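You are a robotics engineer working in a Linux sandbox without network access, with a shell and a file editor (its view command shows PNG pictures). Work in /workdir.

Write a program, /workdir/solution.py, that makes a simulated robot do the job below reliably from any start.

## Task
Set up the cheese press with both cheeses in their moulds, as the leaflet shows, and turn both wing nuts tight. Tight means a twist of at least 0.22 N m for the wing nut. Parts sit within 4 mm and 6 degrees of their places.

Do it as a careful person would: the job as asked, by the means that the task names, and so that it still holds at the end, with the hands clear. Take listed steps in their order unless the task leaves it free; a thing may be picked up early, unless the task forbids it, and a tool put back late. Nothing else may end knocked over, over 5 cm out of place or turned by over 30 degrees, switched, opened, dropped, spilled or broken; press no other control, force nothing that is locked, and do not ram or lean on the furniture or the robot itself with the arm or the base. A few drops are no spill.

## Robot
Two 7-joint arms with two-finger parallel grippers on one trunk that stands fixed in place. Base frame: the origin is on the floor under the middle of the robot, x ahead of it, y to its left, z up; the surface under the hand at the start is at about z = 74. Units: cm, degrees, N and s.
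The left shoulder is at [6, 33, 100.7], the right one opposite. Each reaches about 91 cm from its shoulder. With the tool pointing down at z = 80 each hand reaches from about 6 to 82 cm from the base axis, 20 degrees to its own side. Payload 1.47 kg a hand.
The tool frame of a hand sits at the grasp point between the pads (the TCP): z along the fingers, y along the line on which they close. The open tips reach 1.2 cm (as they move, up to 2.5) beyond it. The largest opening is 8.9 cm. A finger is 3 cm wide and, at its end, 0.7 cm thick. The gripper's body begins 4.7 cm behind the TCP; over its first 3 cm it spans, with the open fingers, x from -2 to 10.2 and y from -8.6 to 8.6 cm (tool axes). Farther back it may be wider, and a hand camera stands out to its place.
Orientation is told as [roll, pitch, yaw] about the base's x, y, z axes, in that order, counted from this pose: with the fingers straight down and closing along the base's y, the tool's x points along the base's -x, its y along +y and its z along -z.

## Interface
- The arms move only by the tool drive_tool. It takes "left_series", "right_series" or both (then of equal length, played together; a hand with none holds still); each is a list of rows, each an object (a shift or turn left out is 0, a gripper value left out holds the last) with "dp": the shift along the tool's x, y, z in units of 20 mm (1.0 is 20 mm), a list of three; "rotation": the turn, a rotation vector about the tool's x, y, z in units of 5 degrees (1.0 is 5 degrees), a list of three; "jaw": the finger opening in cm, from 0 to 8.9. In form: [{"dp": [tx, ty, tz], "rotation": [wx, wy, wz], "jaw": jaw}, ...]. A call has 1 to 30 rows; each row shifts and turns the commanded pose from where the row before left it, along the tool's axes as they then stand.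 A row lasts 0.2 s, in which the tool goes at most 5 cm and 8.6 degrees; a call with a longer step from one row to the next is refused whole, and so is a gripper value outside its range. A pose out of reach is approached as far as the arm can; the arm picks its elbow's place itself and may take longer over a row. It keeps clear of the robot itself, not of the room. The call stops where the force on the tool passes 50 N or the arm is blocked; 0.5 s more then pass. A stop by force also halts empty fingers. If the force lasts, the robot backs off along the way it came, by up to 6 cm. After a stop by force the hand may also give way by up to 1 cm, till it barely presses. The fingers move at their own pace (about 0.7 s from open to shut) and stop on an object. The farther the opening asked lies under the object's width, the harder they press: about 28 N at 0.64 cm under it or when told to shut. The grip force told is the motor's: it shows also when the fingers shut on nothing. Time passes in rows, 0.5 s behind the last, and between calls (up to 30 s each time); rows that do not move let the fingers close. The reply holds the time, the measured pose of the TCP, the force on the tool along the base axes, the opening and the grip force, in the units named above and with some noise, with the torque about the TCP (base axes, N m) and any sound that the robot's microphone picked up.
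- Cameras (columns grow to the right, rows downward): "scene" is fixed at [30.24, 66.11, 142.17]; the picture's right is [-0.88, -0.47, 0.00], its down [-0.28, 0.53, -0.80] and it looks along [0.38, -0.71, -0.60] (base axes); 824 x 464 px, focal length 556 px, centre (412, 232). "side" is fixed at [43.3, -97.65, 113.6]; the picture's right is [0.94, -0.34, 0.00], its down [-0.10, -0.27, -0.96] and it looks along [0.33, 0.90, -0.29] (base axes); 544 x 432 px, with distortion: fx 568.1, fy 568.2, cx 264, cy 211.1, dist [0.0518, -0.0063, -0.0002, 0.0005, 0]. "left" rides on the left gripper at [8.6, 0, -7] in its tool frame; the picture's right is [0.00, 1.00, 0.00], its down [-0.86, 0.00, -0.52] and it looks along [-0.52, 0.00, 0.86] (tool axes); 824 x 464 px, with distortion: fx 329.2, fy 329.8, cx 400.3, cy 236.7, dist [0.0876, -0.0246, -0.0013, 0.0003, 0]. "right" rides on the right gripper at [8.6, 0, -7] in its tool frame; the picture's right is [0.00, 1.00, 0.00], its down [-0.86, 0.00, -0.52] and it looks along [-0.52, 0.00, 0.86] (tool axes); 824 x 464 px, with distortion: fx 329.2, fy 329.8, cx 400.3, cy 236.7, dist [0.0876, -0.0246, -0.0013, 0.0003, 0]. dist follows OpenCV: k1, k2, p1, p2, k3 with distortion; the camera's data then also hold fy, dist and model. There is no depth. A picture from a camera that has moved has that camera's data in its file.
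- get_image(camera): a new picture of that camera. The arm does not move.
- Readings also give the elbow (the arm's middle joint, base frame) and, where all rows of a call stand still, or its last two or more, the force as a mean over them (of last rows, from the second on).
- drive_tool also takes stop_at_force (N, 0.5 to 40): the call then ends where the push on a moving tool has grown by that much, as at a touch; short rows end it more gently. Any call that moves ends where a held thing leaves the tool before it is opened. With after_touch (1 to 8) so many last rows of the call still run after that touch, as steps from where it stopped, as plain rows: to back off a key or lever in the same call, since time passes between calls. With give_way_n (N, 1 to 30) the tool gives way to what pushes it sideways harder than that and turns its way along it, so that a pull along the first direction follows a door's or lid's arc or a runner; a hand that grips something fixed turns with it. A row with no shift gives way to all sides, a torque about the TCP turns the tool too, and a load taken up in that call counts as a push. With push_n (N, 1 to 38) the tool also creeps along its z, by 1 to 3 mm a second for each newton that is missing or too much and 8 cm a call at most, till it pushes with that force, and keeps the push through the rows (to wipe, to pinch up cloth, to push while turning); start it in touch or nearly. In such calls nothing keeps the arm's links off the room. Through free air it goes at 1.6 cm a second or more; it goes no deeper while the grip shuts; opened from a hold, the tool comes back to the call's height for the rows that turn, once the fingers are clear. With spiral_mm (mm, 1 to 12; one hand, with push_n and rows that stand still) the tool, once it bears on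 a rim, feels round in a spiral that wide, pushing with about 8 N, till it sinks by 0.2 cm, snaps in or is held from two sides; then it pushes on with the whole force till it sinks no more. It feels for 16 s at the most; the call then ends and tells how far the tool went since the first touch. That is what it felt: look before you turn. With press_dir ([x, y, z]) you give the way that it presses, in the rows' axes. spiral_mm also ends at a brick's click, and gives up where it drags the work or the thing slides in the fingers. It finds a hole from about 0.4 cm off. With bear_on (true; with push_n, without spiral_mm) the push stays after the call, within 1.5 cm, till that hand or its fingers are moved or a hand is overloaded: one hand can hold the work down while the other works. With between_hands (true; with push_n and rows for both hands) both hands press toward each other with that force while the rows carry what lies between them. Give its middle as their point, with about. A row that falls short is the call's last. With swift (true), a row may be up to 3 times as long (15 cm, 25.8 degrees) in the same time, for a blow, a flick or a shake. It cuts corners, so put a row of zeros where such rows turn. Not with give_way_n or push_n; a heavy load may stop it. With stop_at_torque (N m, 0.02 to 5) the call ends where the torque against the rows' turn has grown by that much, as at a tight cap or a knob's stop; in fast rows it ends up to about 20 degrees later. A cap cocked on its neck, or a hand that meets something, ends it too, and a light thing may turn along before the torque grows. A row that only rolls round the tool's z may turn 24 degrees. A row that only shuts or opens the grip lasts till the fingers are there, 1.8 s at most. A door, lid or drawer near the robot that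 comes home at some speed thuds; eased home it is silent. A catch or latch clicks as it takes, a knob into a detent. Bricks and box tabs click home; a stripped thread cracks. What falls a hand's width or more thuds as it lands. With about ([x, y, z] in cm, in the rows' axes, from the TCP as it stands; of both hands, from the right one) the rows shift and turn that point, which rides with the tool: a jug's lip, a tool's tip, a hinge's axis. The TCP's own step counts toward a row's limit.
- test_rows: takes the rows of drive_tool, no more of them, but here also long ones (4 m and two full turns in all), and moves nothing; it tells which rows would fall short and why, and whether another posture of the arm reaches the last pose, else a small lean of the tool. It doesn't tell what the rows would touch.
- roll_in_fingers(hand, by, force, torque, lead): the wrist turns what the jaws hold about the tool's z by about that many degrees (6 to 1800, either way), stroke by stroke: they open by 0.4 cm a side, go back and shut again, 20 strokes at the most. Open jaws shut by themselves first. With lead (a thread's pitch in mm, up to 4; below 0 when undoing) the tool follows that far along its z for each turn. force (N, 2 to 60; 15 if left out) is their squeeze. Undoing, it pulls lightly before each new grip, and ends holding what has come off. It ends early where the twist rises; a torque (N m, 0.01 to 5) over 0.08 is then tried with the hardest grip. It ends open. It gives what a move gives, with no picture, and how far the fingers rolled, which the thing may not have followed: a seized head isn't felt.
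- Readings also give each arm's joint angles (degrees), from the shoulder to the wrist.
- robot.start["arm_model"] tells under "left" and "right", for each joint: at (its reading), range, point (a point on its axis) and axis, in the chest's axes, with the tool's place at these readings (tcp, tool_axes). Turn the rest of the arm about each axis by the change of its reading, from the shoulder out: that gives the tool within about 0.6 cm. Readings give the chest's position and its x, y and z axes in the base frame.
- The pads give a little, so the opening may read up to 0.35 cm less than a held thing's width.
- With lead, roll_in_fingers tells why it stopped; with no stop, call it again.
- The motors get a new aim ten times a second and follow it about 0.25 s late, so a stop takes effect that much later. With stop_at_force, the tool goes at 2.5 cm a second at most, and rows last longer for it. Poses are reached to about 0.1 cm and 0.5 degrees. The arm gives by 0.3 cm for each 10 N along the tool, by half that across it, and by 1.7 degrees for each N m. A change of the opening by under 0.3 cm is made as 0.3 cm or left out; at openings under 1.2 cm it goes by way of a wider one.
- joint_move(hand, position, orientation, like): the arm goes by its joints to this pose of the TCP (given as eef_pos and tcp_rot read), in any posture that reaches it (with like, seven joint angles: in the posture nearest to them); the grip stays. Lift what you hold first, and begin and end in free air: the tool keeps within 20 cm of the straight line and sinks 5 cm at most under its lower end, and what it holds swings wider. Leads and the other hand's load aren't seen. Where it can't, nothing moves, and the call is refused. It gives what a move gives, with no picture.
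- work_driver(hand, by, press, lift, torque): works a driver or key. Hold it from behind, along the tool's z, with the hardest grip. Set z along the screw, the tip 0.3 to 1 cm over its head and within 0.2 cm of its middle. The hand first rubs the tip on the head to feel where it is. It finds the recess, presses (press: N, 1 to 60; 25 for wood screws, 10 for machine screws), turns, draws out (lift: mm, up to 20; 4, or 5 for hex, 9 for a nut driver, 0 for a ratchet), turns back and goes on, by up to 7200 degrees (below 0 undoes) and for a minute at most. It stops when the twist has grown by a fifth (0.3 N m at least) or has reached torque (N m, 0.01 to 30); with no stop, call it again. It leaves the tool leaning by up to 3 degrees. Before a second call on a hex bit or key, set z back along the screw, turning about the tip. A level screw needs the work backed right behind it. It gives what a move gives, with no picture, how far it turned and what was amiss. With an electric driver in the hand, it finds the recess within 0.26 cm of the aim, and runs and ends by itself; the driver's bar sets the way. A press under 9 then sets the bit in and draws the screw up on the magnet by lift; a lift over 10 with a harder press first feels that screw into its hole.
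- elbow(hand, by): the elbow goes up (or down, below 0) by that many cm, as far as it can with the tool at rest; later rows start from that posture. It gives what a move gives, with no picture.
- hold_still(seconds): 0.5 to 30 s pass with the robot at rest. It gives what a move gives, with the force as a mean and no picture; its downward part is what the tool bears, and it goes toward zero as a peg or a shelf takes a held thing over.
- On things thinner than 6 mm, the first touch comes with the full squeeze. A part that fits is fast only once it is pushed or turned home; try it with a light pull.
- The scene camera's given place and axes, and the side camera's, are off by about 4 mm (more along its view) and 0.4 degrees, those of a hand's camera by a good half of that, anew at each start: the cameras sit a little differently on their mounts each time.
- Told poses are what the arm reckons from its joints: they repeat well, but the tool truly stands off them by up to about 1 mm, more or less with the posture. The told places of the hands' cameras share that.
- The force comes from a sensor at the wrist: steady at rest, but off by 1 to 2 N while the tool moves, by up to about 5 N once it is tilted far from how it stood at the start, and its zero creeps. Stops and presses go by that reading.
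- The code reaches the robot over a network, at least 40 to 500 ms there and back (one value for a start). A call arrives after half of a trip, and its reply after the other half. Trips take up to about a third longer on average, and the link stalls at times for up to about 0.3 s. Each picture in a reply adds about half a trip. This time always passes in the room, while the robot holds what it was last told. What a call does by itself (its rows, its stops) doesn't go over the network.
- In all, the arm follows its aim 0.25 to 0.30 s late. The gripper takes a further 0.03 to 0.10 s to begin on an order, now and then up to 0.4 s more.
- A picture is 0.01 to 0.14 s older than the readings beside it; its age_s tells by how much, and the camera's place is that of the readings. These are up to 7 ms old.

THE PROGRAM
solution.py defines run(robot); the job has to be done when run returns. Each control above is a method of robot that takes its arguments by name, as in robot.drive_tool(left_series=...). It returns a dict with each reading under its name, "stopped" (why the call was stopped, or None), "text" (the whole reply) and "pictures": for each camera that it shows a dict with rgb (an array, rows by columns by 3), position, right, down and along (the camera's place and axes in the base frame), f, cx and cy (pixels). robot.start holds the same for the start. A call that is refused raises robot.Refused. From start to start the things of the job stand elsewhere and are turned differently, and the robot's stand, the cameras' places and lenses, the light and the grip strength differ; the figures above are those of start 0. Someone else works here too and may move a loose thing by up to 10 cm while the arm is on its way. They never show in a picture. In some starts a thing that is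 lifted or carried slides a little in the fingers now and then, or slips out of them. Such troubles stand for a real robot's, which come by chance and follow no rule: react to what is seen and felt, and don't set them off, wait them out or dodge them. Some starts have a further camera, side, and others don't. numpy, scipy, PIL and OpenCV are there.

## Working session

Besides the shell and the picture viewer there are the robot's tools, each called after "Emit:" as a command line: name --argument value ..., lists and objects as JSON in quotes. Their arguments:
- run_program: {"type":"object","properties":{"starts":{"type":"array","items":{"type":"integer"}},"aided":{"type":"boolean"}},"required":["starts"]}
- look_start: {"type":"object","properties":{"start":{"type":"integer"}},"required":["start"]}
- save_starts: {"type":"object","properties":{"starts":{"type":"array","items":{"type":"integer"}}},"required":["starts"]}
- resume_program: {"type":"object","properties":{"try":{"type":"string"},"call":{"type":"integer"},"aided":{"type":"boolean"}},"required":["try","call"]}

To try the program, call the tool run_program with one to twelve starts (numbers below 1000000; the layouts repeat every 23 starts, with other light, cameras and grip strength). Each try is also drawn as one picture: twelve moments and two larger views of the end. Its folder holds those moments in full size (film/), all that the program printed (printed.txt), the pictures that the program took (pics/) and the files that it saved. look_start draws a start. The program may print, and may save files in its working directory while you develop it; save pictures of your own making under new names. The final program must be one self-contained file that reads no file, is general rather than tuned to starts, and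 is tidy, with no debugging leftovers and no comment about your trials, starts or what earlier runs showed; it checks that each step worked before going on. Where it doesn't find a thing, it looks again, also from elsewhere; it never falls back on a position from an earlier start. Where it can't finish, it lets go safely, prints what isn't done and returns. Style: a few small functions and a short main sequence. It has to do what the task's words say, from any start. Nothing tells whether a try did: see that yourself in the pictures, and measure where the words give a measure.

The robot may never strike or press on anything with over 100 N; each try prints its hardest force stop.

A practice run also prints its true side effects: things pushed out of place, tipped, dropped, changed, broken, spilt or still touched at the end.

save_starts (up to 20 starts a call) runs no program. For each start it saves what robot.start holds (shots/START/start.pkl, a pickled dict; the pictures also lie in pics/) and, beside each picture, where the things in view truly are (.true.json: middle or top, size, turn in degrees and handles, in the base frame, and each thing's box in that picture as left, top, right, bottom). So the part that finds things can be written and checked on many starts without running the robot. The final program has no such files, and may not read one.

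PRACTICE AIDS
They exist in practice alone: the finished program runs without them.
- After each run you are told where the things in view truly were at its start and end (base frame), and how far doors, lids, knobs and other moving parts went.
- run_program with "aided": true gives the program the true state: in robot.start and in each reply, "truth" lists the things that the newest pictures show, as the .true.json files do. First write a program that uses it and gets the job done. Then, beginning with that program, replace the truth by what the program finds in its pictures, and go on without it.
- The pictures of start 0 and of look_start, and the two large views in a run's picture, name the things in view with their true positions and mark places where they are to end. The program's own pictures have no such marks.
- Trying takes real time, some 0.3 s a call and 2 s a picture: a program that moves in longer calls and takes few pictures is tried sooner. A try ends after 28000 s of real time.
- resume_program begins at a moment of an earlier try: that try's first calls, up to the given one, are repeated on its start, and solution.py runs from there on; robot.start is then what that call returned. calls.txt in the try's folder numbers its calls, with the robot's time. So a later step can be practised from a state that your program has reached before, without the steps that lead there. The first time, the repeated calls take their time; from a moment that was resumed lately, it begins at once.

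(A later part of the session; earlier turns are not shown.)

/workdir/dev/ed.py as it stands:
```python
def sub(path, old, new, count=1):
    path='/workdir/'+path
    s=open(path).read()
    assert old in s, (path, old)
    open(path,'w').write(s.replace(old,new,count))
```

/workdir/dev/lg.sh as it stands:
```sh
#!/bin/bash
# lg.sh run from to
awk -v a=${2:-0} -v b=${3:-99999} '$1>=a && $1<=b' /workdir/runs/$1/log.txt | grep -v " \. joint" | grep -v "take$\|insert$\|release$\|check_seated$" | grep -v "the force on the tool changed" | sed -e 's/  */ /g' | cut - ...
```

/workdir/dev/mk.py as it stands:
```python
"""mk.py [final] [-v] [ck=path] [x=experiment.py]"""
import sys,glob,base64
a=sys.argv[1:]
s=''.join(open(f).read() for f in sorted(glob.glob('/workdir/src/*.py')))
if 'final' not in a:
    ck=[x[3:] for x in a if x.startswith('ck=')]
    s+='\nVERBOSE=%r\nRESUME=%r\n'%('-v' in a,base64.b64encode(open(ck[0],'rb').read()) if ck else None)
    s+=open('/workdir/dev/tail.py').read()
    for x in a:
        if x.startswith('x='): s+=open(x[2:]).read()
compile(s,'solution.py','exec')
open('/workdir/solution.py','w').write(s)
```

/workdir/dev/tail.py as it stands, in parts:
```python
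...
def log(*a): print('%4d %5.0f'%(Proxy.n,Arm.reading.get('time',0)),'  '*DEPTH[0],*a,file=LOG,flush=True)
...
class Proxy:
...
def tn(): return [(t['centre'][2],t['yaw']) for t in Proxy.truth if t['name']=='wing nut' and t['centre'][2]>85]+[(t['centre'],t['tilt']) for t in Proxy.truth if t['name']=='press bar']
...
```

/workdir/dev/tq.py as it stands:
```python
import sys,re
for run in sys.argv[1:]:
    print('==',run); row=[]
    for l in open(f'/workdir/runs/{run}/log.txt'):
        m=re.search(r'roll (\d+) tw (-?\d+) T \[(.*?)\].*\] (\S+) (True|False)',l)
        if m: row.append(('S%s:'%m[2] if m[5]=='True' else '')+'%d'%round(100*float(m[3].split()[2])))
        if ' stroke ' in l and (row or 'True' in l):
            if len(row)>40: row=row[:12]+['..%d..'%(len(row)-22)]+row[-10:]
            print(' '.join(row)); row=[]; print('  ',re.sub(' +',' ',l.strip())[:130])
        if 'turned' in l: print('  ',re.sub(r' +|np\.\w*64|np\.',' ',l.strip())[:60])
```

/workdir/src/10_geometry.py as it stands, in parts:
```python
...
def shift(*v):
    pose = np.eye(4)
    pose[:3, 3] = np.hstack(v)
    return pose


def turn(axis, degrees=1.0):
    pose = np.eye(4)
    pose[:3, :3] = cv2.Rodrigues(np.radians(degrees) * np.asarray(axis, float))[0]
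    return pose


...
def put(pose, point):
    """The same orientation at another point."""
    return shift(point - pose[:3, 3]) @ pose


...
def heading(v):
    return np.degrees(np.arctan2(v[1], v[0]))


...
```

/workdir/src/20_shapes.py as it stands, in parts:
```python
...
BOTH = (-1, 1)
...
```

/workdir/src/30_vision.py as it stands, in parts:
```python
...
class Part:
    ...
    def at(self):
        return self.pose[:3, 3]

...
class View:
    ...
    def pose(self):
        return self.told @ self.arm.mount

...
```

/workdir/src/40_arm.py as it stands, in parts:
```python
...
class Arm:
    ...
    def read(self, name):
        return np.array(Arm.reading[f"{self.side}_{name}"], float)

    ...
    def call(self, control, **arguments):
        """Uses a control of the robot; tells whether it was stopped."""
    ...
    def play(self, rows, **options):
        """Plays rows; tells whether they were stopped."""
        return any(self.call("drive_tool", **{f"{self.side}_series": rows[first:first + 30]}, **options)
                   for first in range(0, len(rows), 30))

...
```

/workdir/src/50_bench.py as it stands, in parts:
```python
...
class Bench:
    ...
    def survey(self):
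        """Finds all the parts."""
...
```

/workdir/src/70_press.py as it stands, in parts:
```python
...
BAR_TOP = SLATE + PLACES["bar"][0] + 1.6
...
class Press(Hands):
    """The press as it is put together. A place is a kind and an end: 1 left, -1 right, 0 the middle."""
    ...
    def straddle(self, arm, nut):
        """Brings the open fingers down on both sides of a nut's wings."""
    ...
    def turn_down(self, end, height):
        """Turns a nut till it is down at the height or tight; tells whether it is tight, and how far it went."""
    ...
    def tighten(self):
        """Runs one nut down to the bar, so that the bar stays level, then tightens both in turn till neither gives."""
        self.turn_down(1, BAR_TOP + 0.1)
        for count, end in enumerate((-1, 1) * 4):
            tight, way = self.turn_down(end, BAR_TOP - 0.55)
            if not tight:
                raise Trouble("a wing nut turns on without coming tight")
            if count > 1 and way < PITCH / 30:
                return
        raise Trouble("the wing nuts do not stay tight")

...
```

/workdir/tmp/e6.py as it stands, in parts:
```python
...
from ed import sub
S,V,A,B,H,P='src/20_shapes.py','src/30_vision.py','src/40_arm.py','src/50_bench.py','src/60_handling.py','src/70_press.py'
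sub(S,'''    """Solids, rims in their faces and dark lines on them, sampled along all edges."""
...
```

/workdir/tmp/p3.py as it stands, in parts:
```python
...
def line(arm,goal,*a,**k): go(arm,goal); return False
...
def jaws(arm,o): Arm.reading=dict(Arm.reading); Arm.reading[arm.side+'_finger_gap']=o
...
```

Emit:
resume_program --try "021_start2" --call 358 --aided true

```text
start 2: the program ran to its end; ended at 1289 s after 279 calls; force stops 0; side effects: none; picture: runs/022_start2/film.png
truly, at the start (base frame, cm): press bed middle [68.2, -3.8, 82.4], turned -90.0 degrees; drain board middle [49.5, -6.8, 76.8], turned -78.0 degrees; cheese mould middle [73.7, 17.2, 77.7], turned -90.0 degrees; small round cheese middle [63.2, 17.2, 76.7], turned -90.0 degrees; follower middle [77.0, -21.7, 77.3], turned 97.0 degrees; cheese mould middle [72.7, 33.5, 77.7], turned -141.0 degrees; small round cheese middle [75.7, 24.6, 76.7], turned 94.0 degrees; follower middle [64.1, -23.8, 77.3], turned -90.0 degrees; press bar middle [75.6, -34.9, 75.7], turned -154.0 degrees; wing nut middle [55.6, 12.3, 75.8], turned 72.0 degrees; wing nut middle [54.0, -20.0, 75.8], turned 77.0 degrees; cheese press parts board middle [64.7, -3.8, 74.4], turned -90.0 degrees
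truly, at the end (base frame, cm): press bed middle [68.2, -3.8, 82.4], turned -90.0 degrees; drain board middle [68.3, -3.9, 79.5], turned -90.0 degrees; cheese mould middle [68.3, 0.9, 81.4], turned -32.0 degrees; small round cheese middle [68.3, -8.7, 80.4], turned -89.0 degrees; follower middle [68.4, -8.6, 84.6], turned 83.0 degrees; cheese mould middle [68.3, -8.6, 81.4], turned 151.0 degrees; small round cheese middle [68.3, 1.0, 80.4], turned 80.0 degrees; follower middle [68.4, 1.0, 84.6], turned -63.0 degrees; press bar middle [68.2, -3.9, 87.8], turned -90.0 degrees; wing nut middle [68.2, 7.8, 89.8], turned 129.0 degrees; wing nut middle [68.2, -15.4, 89.8], turned 63.0 degrees; cheese press parts board middle [64.7, -3.8, 74.4], turned -90.0 degrees; cheese press leaflet middle [92.7, -4.5, 87.3], turned -90.0 degrees
back 1 -1 -1 -1 -1 -2 -1 -1 -1 -2 -2 -3 -2 -3 -8 -11 -14 -18 -17 -20 -22 -20 -22 -21 -23 -24 -29 -22 -23 -21 -24 -21 -22 -23 -21 -23 -21 -21 -21 -21 -20
back -1 0 0 0 1 1 1 1 0 0 -1 -1 -2 -3 -4 -8 -13 -17 -20 -25 -32 -63 -75 -87 -71 -76 -71 -71 -73 -71 -71 -69 -74 -67 -65 -66 -71 -72 -69 -71 -9
calls 637 sim 1289.0 real 600
```

```bash
cd /workdir; python3 dev/tq.py 022_start2 | tail -24; grep -n "back" runs/022_start2/log.txt | cut -c1-20,170-330; bash dev/lg.sh 022_start2 480 560 | tail -70
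```

```text
== 022_start2
   410 900 turned ( False_,  (0.6539021044148114))
S38:-1 S-1:-1 13 14 18 S-6:55
   476 1058 stroke r z 89.82 yaw 38 True [(89.9, -108.0), (89.7, 40.0), ([68.2, -3.9, 87.8], 0)]
   477 1059 turned ( True_,  (0.7306448216149874))
S62:1 20 S-23:5 7 12 19 S-32:12 14 17 19 S-41:5 8 10 16 S-49:27 S-49:-2 -2 2 S-59:-1 -1 1 4 S-66:-1 2 6 13 S-73:-1 4 6 11 S-79:49
   518 1134 stroke l z 89.85 yaw -73 True [(89.8, 108.0), (89.8, 41.0), ([68.3, -3.9, 87.8], 0)]
   519 1136 turned ( True_,  (0.05045197894182252))
S-9:58
   530 1158 stroke r z 89.82 yaw 35 True [(89.8, 108.0), (89.8, 41.0), ([68.3, -3.9, 87.8], 0)]
   531 1160 turned ( True_,  (0.0019553266357519306))
93: 582  1220  back (89.8, 128.0), (89.7, 41.0), ([68.2, -3.9, 87.8], 0)]
97: 635  1286  back .0), (89.8, 63.0), ([68.2, -3.9, 87.8], 0)]
 483 1070 refit wing nut [68.29 7.79 88.7 ] y72.0 t0.0 s0.92 err [ 0.09 -0.01 -0. ] yaw 0.0 tilt 0
 487 1075 . drive l {'stop_at_torque': 0.12} [68.26, 7.73, 91.79] gap 2.2 0.1 F [0.8, 0.4, 0.3] T [-0.1, 0.14, 0.01] stopped in row 10 (left hand): the torque grew by the
 487 1078 roll 210 tw 62 T [-0.1 0.14 0.01] F [0.8 0.4 0.3] 2.2 True
 488 1088 roll 44 tw 18 T [-0.05 0.02 0.2 ] F [-2.1 3.2 0.4] 2.52 False
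 489 1088 . drive l {'stop_at_torque': np.float64(0.25)} [68.31, 7.81, 91.78] gap 2.32 2.1 F [1.1, 2.2, 0.6] T [-0.06, -0.02, 0.05] stopped in row 28 (left hand): the hel
 489 1098 roll 44 tw -23 T [-0.06 -0.02 0.05] F [1.1 2.2 0.6] 2.32 True
 490 1099 roll 1 tw -23 T [-0.07 0.01 0.07] F [0.2 1.1 0.6] 2.32 False
 491 1100 roll 1 tw -24 T [-0.08 0.04 0.12] F [0. 0.6 0.4] 2.39 False
 492 1101 roll 1 tw -25 T [-0.08 0.05 0.19] F [0.3 0.4 0.4] 2.44 False
 493 1101 . drive l {'stop_at_torque': np.float64(0.26)} [68.3, 7.81, 91.78] gap 2.32 2.3 F [0.2, 0.5, 0.6] T [-0.11, 0.0, 0.12] stopped in row 5 (left hand): the held th
 493 1103 roll 44 tw -32 T [-0.11 0. 0.12] F [0.2 0.5 0.6] 2.32 True
 494 1104 roll 1 tw -33 T [-0.1 0. 0.14] F [-0.1 0.3 0.4] 2.37 False
 495 1105 roll 1 tw -34 T [-0.07 0.02 0.17] F [0. 0. 0.2] 2.39 False
 496 1106 roll 1 tw -34 T [-0.03 0.08 0.19] F [ 0.3 -0.4 0.3] 2.44 False
 497 1106 . drive l {'stop_at_torque': np.float64(0.26)} [68.28, 7.81, 91.79] gap 2.32 0.9 F [0.6, 0.3, 0.3] T [0.0, 0.03, 0.05] stopped in row 5 (left hand): the held th
 497 1108 roll 44 tw -41 T [0. 0.03 0.05] F [0.6 0.3 0.3] 2.32 True
 498 1109 roll 1 tw -42 T [-0.04 0.01 0.08] F [0.2 0.3 0.5] 2.32 False
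 499 1110 roll 1 tw -43 T [-0.03 0. 0.1 ] F [0. 0.1 0.5] 2.39 False
 500 1111 roll 1 tw -43 T [-0.04 -0.01 0.16] F [0. 0.1 0.4] 2.44 False
 501 1111 . drive l {'stop_at_torque': np.float64(0.29000000000000004)} [68.27, 7.83, 91.77] gap 2.09 7.1 F [-0.3, 0.8, 0.7] T [-0.1, 0.06, 0.27] stopped in row 5 (left h
 501 1113 roll 44 tw -49 T [-0.1 0.06 0.27] F [-0.3 0.8 0.7] 2.09 True
 502 1113 . drive l {} [68.28, 7.83, 91.79] gap 2.2 0.2 F [0.4, 0.2, 0.7] T [-0.07, 0.07, -0.02] stopped in row 1 (left hand): the held thing left the tool; the commanded
 502 1114 roll 1 tw -49 T [-0.07 0.07 -0.02] F [0.4 0.2 0.7] 2.2 True
 503 1114 roll 1 tw -50 T [-0.09 0.03 -0.02] F [0.1 0.3 0.7] 2.2 False
 504 1116 roll 1 tw -51 T [-0.07 0.07 0.02] F [0.3 0. 0.6] 2.24 False
 505 1116 . drive l {'stop_at_torque': np.float64(0.43)} [68.28, 7.82, 91.77] gap 2.52 0.0 F [0.0, 0.3, 0.8] T [-0.09, 0.03, -0.01] stopped in row 7 (left hand): the torq
 505 1118 roll 44 tw -59 T [-0.09 0.03 -0.01] F [0. 0.3 0.8] 2.52 True
 506 1119 roll 1 tw -59 T [-0.15 0.04 -0.01] F [0.2 0.7 0.8] 2.2 False
 507 1120 roll 1 tw -60 T [-0.14 0.07 0.01] F [0.3 0.4 0.8] 2.24 False
 508 1121 roll 1 tw -61 T [-0.13 0.04 0.04] F [0.2 0.3 0.7] 2.28 False
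 509 1121 . drive l {'stop_at_torque': np.float64(0.41000000000000003)} [68.27, 7.8, 91.77] gap 2.56 0.0 F [0.5, 0.3, 0.4] T [-0.08, 0.09, -0.01] stopped in row 5 (left h
 509 1123 roll 44 tw -66 T [-0.08 0.09 -0.01] F [0.5 0.3 0.4] 2.56 True
 510 1124 roll 1 tw -67 T [-0.05 0.07 0.02] F [0.5 0.2 0.5] 2.24 False
 511 1125 roll 1 tw -68 T [-0.03 0.08 0.06] F [0.5 0. 0.3] 2.28 False
 512 1126 roll 1 tw -69 T [-0.06 0.06 0.13] F [0.1 0.1 0.2] 2.32 False
 513 1126 . drive l {'stop_at_torque': np.float64(0.32)} [68.28, 7.82, 91.77] gap 2.44 0.0 F [0.5, -0.1, 0.9] T [-0.02, 0.1, -0.01] stopped in row 4 (left hand): the torq
 513 1128 roll 44 tw -73 T [-0.02 0.1 -0.01] F [ 0.5 -0.1 0.9] 2.44 True
 514 1129 roll 1 tw -74 T [-0.06 0.01 0.04] F [0.1 0.2 0.3] 2.2 False
 515 1130 roll 1 tw -75 T [-0.06 0.01 0.06] F [0.2 0.1 0.6] 2.28 False
 516 1131 roll 1 tw -76 T [-0.05 0.01 0.11] F [-0.1 0.1 0.6] 2.32 False
 517 1131 . drive l {'stop_at_torque': np.float64(0.34)} [68.27, 7.83, 91.77] gap 2.16 16.3 F [-0.5, -0.3, 0.3] T [-0.06, 0.01, 0.49] stopped in row 4 (left hand): the to
 517 1132 roll 39 tw -79 T [-0.06 0.01 0.49] F [-0.5 -0.3 0.3] 2.16 True
 518 1134 stroke l z 89.85 yaw -73 True [(89.8, 108.0), (89.8, 41.0), ([68.3, -3.9, 87.8], 0)]
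 519 1136 turned (np.True_, np.float64(0.05045197894182252))
 519 1136 turn_down -1 88.05
 525 1146 refit wing nut [ 68.29 -15.5 88.62] y40.5 t0.0 s0.90 err [ 0.09 -0.1 0.02] yaw -0.5 tilt 0
 529 1151 . drive r {'stop_at_torque': np.float64(0.45)} [68.26, -15.42, 91.75] gap 2.48 18.1 F [-0.4, 0.9, -0.2] T [-0.03, 0.09, 0.58] stopped in row 25 (right hand): th
 529 1157 roll 44 tw -9 T [-0.03 0.09 0.58] F [-0.4 0.9 -0.2] 2.48 True
 530 1158 stroke r z 89.82 yaw 35 True [(89.8, 108.0), (89.8, 41.0), ([68.3, -3.9, 87.8], 0)]
 531 1160 turned (np.True_, np.float64(0.0019553266357519306))
 537 1171 refit wing nut [68.23 7.71 88.65] y-71.8 t0.0 s0.92 err [-0.07 -0.09 0.05] yaw 0.2 tilt 0
```

```bash
cd /workdir; cat > tmp/x_lib.py <<'EOF'

def from_truth(press):
    for end in BOTH:
        nut=press.seated['wing nut',end]
        T=[t for t in Proxy.truth if t['name']=='wing nut']
        t=min(T,key=lambda t:norm(np.array(t['centre'])[:2]-nut.at[:2]))
        nut.pose=shift(*nut.at[:2],t['centre'][2]-1.2)@turn(Z,t['yaw'])
def probe(press,end,*moves):
    arm,nut=press.arms[end<0],press.seated['wing nut',end]
    press.straddle(arm,nut)
    arm.line(shift(0,0,.9)@arm.pose,1); arm.call('hold_still',seconds=1)
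    zero=arm.read('ft_torque')[2]; arm.jaws(0); g=arm.gap
    for total,step in moves:
        row=[]; y0=heading(arm.pose[:3,0])
        for i in range(int(abs(total)/step)):
            arm.play([{"rotation":[0.,0.,float(np.sign(total)*step/5)]}]); t=arm.read('ft_torque')[2]-zero; row.append('%d'%round(100*t))
            if abs(t)>.8: break
        d=(heading(arm.pose[:3,0])-y0+180)%360-180; nut.pose=put(turn(Z,d)@nut.pose,nut.at)
        log('probe',end,total,step,'went %.0f'%-d,'gap',g,arm.gap,'F',arm.read('contact_force'),':',' '.join(row))
    arm.jaws(5.8); arm.line(shift(0,0,3)@arm.pose,1); log('truth',tn())
EOF
cat tmp/x_lib.py > tmp/x_1.py; cat >> tmp/x_1.py <<'EOF'
def EXPERIMENT(robot):
    press=Press(robot); press.survey(); Proxy.truth=robot.start['truth']; Proxy.n=531
    press.seated['wing nut',1].pose=shift(68.25,7.75,88.62)@turn(Z,108); press.seated['wing nut',-1].pose=shift(68.25,-15.45,88.58)@turn(Z,41)
    probe(press,1,(-6,1),(100,2),(-6,1))
    probe(press,-1,(10,1),(-6,1),(10,1))
    probe(press,1,(100,2),(-6,1))
    probe(press,-1,(30,1),(-6,1))
EOF
python3 dev/mk.py ck=runs/021_start2/ck0358.pkl x=tmp/x_1.py; sed -n 529,533p runs/022_start2/calls.txt; head -3 runs/022_start2/calls.txt
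```

```text
529 1157.1 s drive_tool
530 1158.5 s drive_tool
531 1160.2 s drive_tool
532 1161.1 s drive_tool
533 1162.5 s drive_tool
1 3.3 s joint_move
2 6.9 s joint_move
3 7.1 s get_image
```

Emit:
resume_program --try "022_start2" --call 531 --aided true

```text
start 2: the program ran to its end; ended at 1394 s after 200 calls; force stops 0; side effects: none; picture: runs/023_start2/film.png
truly, at the start (base frame, cm): press bed middle [68.2, -3.8, 82.4], turned -90.0 degrees; drain board middle [49.5, -6.8, 76.8], turned -78.0 degrees; cheese mould middle [73.7, 17.2, 77.7], turned -90.0 degrees; small round cheese middle [63.2, 17.2, 76.7], turned -90.0 degrees; follower middle [77.0, -21.7, 77.3], turned 97.0 degrees; cheese mould middle [72.7, 33.5, 77.7], turned -141.0 degrees; small round cheese middle [75.7, 24.6, 76.7], turned 94.0 degrees; follower middle [64.1, -23.8, 77.3], turned -90.0 degrees; press bar middle [75.6, -34.9, 75.7], turned -154.0 degrees; wing nut middle [55.6, 12.3, 75.8], turned 72.0 degrees; wing nut middle [54.0, -20.0, 75.8], turned 77.0 degrees; cheese press parts board middle [64.7, -3.8, 74.4], turned -90.0 degrees
truly, at the end (base frame, cm): press bed middle [68.3, -3.9, 82.4], turned -90.0 degrees; drain board middle [68.3, -3.9, 79.5], turned -90.0 degrees; cheese mould middle [68.4, 0.9, 81.4], turned -32.0 degrees; follower middle [68.4, -8.7, 84.6], turned 82.0 degrees; cheese mould middle [68.4, -8.7, 81.4], turned 151.0 degrees; follower middle [68.5, 0.9, 84.6], turned -64.0 degrees; press bar middle [68.3, -3.9, 87.8], turned -91.0 degrees; wing nut middle [68.3, 7.7, 89.8], turned 15.0 degrees; wing nut middle [68.2, -15.5, 89.8], turned 36.0 degrees; cheese press parts board middle [64.7, -3.8,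 74.4], turned -90.0 degrees; cheese press leaflet middle [92.7, -4.5, 87.3], turned -90.0 degrees
calls 731 sim 1394.3 real 543
```

```bash
cd /workdir; grep "probe\|truth\|TROUB" runs/023_start2/log.txt | sed 's/  */ /g'
```

```text
 548 1185 probe 1 -6 1 went -6 gap 0.43 0.48 F [4. 0.5 0.6] : -13 -19 -20 -27 -25 -27
 598 1233 probe 1 100 2 went 98 gap 0.43 1.48 F [-0.8 1.9 1.1] : 22 41 43 44 49 50 52 53 54 54 56 55 56 57 60 60 59 60 59 58 59 58 61 62 60 62 63 62 63 64 63 61 64 65 66 67 63 65 69 65 62 70 67 67 70 68 66 73 65 73
 604 1238 probe 1 -6 1 went -6 gap 0.43 0.97 F [-1.3 3.4 1.2] : 61 61 60 59 58 59
 606 1242 truth [(89.8, 31.0), (89.8, 41.0), ([68.3, -3.9, 87.8], 0)]
 627 1272 probe -1 10 1 went 9 gap 0.43 0.84 F [-1. 2.4 -0.4] : 30 50 53 55 56 59 61 61 65 67
 633 1278 probe -1 -6 1 went -6 gap 0.43 0.56 F [-0.4 3.1 -0.4] : 58 58 57 54 52 52
 643 1288 probe -1 10 1 went 10 gap 0.43 0.99 F [-5.6 0.8 3.3] : 57 58 60 64 63 65 65 65 65 65
 645 1292 truth [(89.8, 31.0), (89.8, 39.0), ([68.3, -3.9, 87.8], 0)]
 677 1331 probe 1 100 2 went 41 gap 0.43 1.83 F [-2.3 3.6 1. ] : 50 51 55 59 59 59 62 61 65 64 68 70 70 69 70 72 74 72 70 76 87
 683 1337 probe 1 -6 1 went -6 gap 0.43 1.53 F [-0.6 2.9 0.7] : 66 66 64 64 63 62
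 685 1340 truth [(89.8, 15.0), (89.8, 39.0), ([68.3, -3.9, 87.8], 0)]
 723 1386 probe -1 30 1 went 26 gap 0.43 1.72 F [-3.3 1.7 0.4] : 28 49 52 56 58 62 61 63 62 64 65 66 65 68 67 68 70 72 74 75 72 69 74 78 76 80 81
 729 1391 probe -1 -6 1 went -6 gap 0.43 1.36 F [-0.8 2.9 -0.4] : 65 64 62 63 61 60
 731 1394 truth [(89.8, 15.0), (89.8, 36.0), ([68.3, -3.9, 87.8], 0)]
```

```bash
cd /workdir; for r in 020_start7 020_start8 020_start9 020_start10 020_start11 020_start13 020_start14 021_start3 021_start4 021_start5 021_start15 021_start17 021_start18 021_start19; do echo -n "$r: "; grep " turned " runs/$r/log.txt | sed -E 's/.*np.(True|False)_?, np.float64\((-?[0-9.e-]+)\).*/\1 \2/; s/.*\((True|False), np.float64\((-?[0-9.e-]+)\).*/\1 \2/' | awk '{printf "%s%d ", substr($1,1,1), $2/0.125*360}'; grep " stroke " runs/$r/log.txt | tail -2 | sed -E 's/.*stroke (.) z ([0-9.]+).*/\1\2/' | tr '\n' ' '; grep " stroke " runs/$r/log.txt | tail -1 | sed -E 's/.*\[\(([0-9.]+), [-0-9.]+\), \(([0-9.]+).*/\1 \2/'; done
```

```text
020_start7: F1682 T2167 T234 T2 l89.82 r89.70 89.9 89.7
020_start8: F1843 T2131 T182 T3 l89.80 r89.70 89.8 89.7
020_start9: F1856 T2095 T190 T1 l89.80 r89.44 89.8 89.8
020_start10: F1862 T2094 T232 T4 l89.81 r89.39 89.8 89.8
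020_start11: F1858 T2127 T185 T3 l89.78 r89.75 89.8 89.8
020_start13: F2040 T2083 T58 T2 l89.82 r89.27 89.8 89.8
020_start14: F948 T2444 T17 T17 l89.85 r89.42 90.2 89.6
021_start3: F1874 T2104 T146 T4 l89.85 r89.82 89.8 89.8
021_start4: F2023 T2058 T134 T3 l89.80 r89.83 89.8 89.8
021_start5: F2041 T2051 T107 T4 l89.80 r89.84 89.8 89.8
021_start15: F2036 T2052 T151 T4 l89.79 r89.84 89.8 89.8
021_start17: F1873 T2235 T89 T5 l89.87 r89.77 89.8 89.8
021_start18: F2035 T2053 T124 T3 l89.80 r89.84 89.8 89.8
021_start19: F2022 T2052 T98 T4 l89.81 r89.84 89.8 89.8
```

```bash
cd /workdir; n=$(grep "==" runs/020_start14/log.txt | tail -1 | awk '{print $1}'); bash dev/lg.sh 020_start14 $((n-22)) $((n+40)) | grep -v "\. drive" | cut -c1-150 | head -40
```

```text
 296 752 refit wing nut [50.98 -5.87 74.9 ] y122.1 t0.0 s0.94 err [-0.02 0.03 0. ] yaw 0.1 tilt 0
 304 769 refit wing nut [66.13 7.71 91.97] y-177.8 t0.0 s0.88 err [-0.07 0.01 -0.03] yaw 0.2 tilt 0
 304 769 refit bar [67.18 -3.42 87. ] y-102.7 t0.0 s0.94 err [ 0.08 -0.02 0. ] yaw 0.3 tilt 0
 304 769 refit bed [67.09 -3.39 74.9 ] y77.1 t0.0 s0.81 err [-0.01 0.01 0.05] yaw 0.1 tilt 0
 307 777 feel left 0.92 wing nut [69.67 7.9 89.77] y-178.3 t0.1 s0.88 err [-0.03 -0.01 -0.03] yaw -0.3 tilt 0
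 308 794 start_thread
 311 801 feel left 1.00 wing nut [69.74 7.76 88.98] y122.1 t1.0 s0.88 err [ 0.05 -0.12 -0.32] yaw 2.1 tilt 0
 314 806 ==
 314 806 turn_down 1 88.69999999999999
 319 814 refit wing nut [69.57 8.14 88.98] y120.4 t0.0 s0.91 err [-0.13 0.24 -0.32] yaw 0.4 tilt 0
 324 823 stroke l z 90.17 yaw 71 False [(90.5, 72.0), (90.5, 152.0), ([67.2, -3.4, 87.8], 0)]
 328 832 stroke l z 90.10 yaw -109 False [(90.5, -108.0), (90.5, 152.0), ([67.1, -3.4, 87.8], 0)]
 332 842 stroke l z 90.04 yaw 72 False [(90.4, 70.0), (90.5, 152.0), ([67.1, -3.4, 87.8], 0)]
 336 851 stroke l z 89.98 yaw -109 False [(90.3, -108.0), (90.5, 152.0), ([67.1, -3.4, 87.8], 0)]
 341 870 stroke l z 89.92 yaw 72 False [(90.3, 72.0), (90.5, 152.0), ([67.1, -3.4, 87.8], 0)]
 346 890 stroke l z 89.86 yaw -108 False [(90.2, -108.0), (90.5, 152.0), ([67.1, -3.4, 87.8], 0)]
 347 892 turned (np.False_, np.float64(0.3294261866253123))
 347 892 turn_down -1 88.05
 353 906 refit wing nut [ 64.41 -14.54 89.08] y152.0 t0.0 s0.88 err [-0.09 0.16 -0.22] yaw 0.0 tilt 0
```

```bash
cd /workdir; cat > tmp/e7.py <<'EOF'
exec(open('/workdir/dev/ed.py').read())
sub('src/70_press.py','self.turn_down(1, BAR_TOP + 0.1)','self.turn_down(1, BAR_TOP + 0.02)')
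EOF
python3 tmp/e7.py; python3 dev/mk.py; (OMP_NUM_THREADS=1 timeout 560 python3 tmp/p3.py 0 1 2 3 4 5 6 7 8 9 10 11 > tmp/o1.txt 2>&1 & OMP_NUM_THREADS=1 timeout 560 python3 tmp/p3.py 12 13 14 15 16 17 18 19 20 21 22 > tmp/o2.txt 2>&1; wait); cat tmp/o1.txt tmp/o2.txt | cut -c1-210
```

```text
[[True, True, True, True, True, True, True, True], [True, True, True, True, True, True, True, True], [True, True, True, True, True, True, True, True]] [[True, True, True], [True, True, True], [True, True, True]
0 27s r:25/48|l:25/-25|l:25/20|l:30/-9|l:25/2|r:20/4|r:25/27|r:30/-10|r:pinch90 @53,-21,tw-61 r:0/29|shove l:pinch90 @53,6,tw60 l:5/-29 |
1 21s r:20/-18|l:25/-37|l:25/27|l:25/-15|l:25/0|r:20/0|r:25/0|r:25/-23|shove l:pinch131 @47,-7,tw29 r:pinch88 @48,-7,tw-60 r:0/29|l:pinch90 @56,36,tw60 l:0/-29 |
2 26s r:20/-19|l:25/-29|l:25/-64|l:25/-6|l:25/-1|r:20/6|r:25/13|r:30/27|r:pinch90 @56,-24,tw60 r:5/-29|r:pinch-90 @52,9,tw61 l:pinch88 @52,8,tw60 l:5/-29 |
3 22s r:25/79|l:25/29|l:25/-20|l:25/6|l:25/7|r:20/-20|r:20/1|r:20/-18|r:pinch90 @57,-34,tw60 r:0/-29|r:pinch90 @51,13,tw30 l:5/8 |
4 23s r:25/72|l:25/25|l:25/18|l:25/-20|l:25/4|r:20/12|r:20/7|r:30/-28|shove r:pinch90 @55,-34,tw60 r:0/-29|r:pinch90 @50,13,tw30 l:0/9 |
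5 26s l:25/-63|l:25/-28|l:25/-21|l:25/-27|l:25/-1|r:20/2|r:25/19|r:30/-75|r:pinch90 @57,-23,tw-60 r:5/29|l:pinch90 @57,36,tw60 l:5/-29 |
6 23s r:25/43|l:25/21|l:25/2|l:25/-9|l:25/-21|r:20/4|r:25/0|r:25/-13|l:pinch90 @53,-14,tw-30 r:5/-6|l:pinch90 @53,13,tw60 l:5/-29 |
7 23s r:25/87|l:25/37|l:25/-46|l:25/-4|l:25/-4|r:20/0|r:25/3|r:20/4|shove r:pinch90 @48,-3,tw-60 r:0/29|l:pinch90 @56,24,tw-60 l:0/29 |
8 19s l:25/-57|l:25/-36|l:25/28|l:25/-13|l:25/-6|r:20/1|r:25/-1|r:30/-29|r:pinch90 @55,-20,tw60 r:0/-29|l:pinch90 @56,39,tw60 l:0/-29 |
9 22s r:25/-48|l:25/29|l:25/-37|l:25/-45|l:25/7|r:20/11|r:20/-2|r:20/3|r:pinch90 @56,-33,tw60 r:0/-29|shove r:pinch90 @51,14,tw30 l:5/8 |
10 21s l:12/18|l:25/28|l:25/26|l:25/-19|l:25/2|r:20/-13|r:25/0|r:20/18|l:pinch90 @51,-23,tw-30 r:0/-2|shove r:pinch90 @47,0,tw30 l:5/17 |
11 23s r:12/-4|l:25/37|l:25/-28|l:25/0|l:25/1|r:20/-2|r:25/7|r:20/-10|r:pinch90 @56,-28,tw60 r:0/-29|r:pinch90 @48,15,tw-30 l:0/-48 |
12 23s l:25/-51|l:25/-28|l:30/-7|l:25/-14|l:25/-42|r:20/14|r:25/-1|r:12/1|shove l:pinch90 @48,-8,tw-30 r:0/-14|shove l:pinch90 @48,7,tw60 l:0/-29 |
13 24s l:25/29|l:25/26|l:25/-5|l:25/-4|l:25/-5|r:20/-3|r:25/3|r:25/-12|r:pinch90 @57,-23,tw-60 r:5/29|shove r:pinch90 @53,12,tw30 l:5/7 |
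14 21s r:25/49|l:25/-28|l:25/-37|l:25/-15|l:25/-4|r:20/-22|r:25/7|r:30/-66|r:pinch90 @48,-8,tw-61 r:0/29|r:pinch90 @52,3,tw30 l:5/10 |
15 26s r:12/-15|l:30/-27|l:25/20|l:30/2|l:25/-1|r:20/-3|r:25/22|r:20/4|shove r:pinch90 @53,-17,tw-60 r:5/29|shove l:pinch83 @53,10,tw60 l:5/-29 |
16 24s r:20/-10|l:25/-29|l:25/-5|l:25/28|l:25/-6|r:20/3|r:25/-3|r:25/15|shove r:pinch90 @53,-12,tw-60 r:5/29|l:pinch90 @53,19,tw60 l:5/-29 |
17 23s r:25/-37|l:25/26|l:25/-26|l:25/-20|l:20/2|r:20/14|r:25/1|r:30/32|shove l:pinch90 @51,-10,tw-30 r:5/-10|shove l:pinch90 @56,20,tw-60 l:0/29 |
18 22s l:20/-23|l:25/37|l:25/-40|l:25/6|l:25/-61|r:20/0|r:25/7|r:12/-4|r:pinch90 @52,-14,tw-60 r:0/29|l:pinch-90 @56,42,tw61 l:pinch88 @56,41,tw60 l:0/-29 |
19 23s l:25/29|l:25/-24|l:25/17|l:25/0|l:20/26|r:20/-3|r:25/-1|r:20/-4|shove l:pinch90 @52,-6,tw-30 r:5/-10|l:pinch90 @56,37,tw-60 l:5/29 |
20 21s l:25/27|l:25/-28|l:25/29|l:25/-14|l:25/-2|r:20/6|r:25/7|r:20/7|l:pinch90 @52,-13,tw30 r:5/52|l:pinch-90 @48,-2,tw-61 r:pinch88 @48,2,tw30 l:0/15 |
21 21s r:25/60|l:25/28|l:25/-28|l:25/-7|l:25/-2|r:20/6|r:25/12|r:20/-14|r:pinch90 @56,-28,tw60 r:0/-29|r:pinch90 @48,7,tw30 l:0/14 |
22 23s r:25/60|l:25/-28|l:25/-39|l:25/15|l:25/0|r:20/-21|r:25/7|r:30/-61|shove r:pinch90 @48,-4,tw-60 r:0/29|l:pinch90 @48,7,tw60 l:0/-29 |
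```

```bash
cd /workdir; python3 dev/mk.py; grep -n "BAR_TOP + 0.02" solution.py; grep -c EXPERIMENT solution.py; grep -n "^RESUME" solution.py | cut -c1-40
```

```text
1299:        self.turn_down(1, BAR_TOP + 0.02)
1
1369:RESUME=None
```

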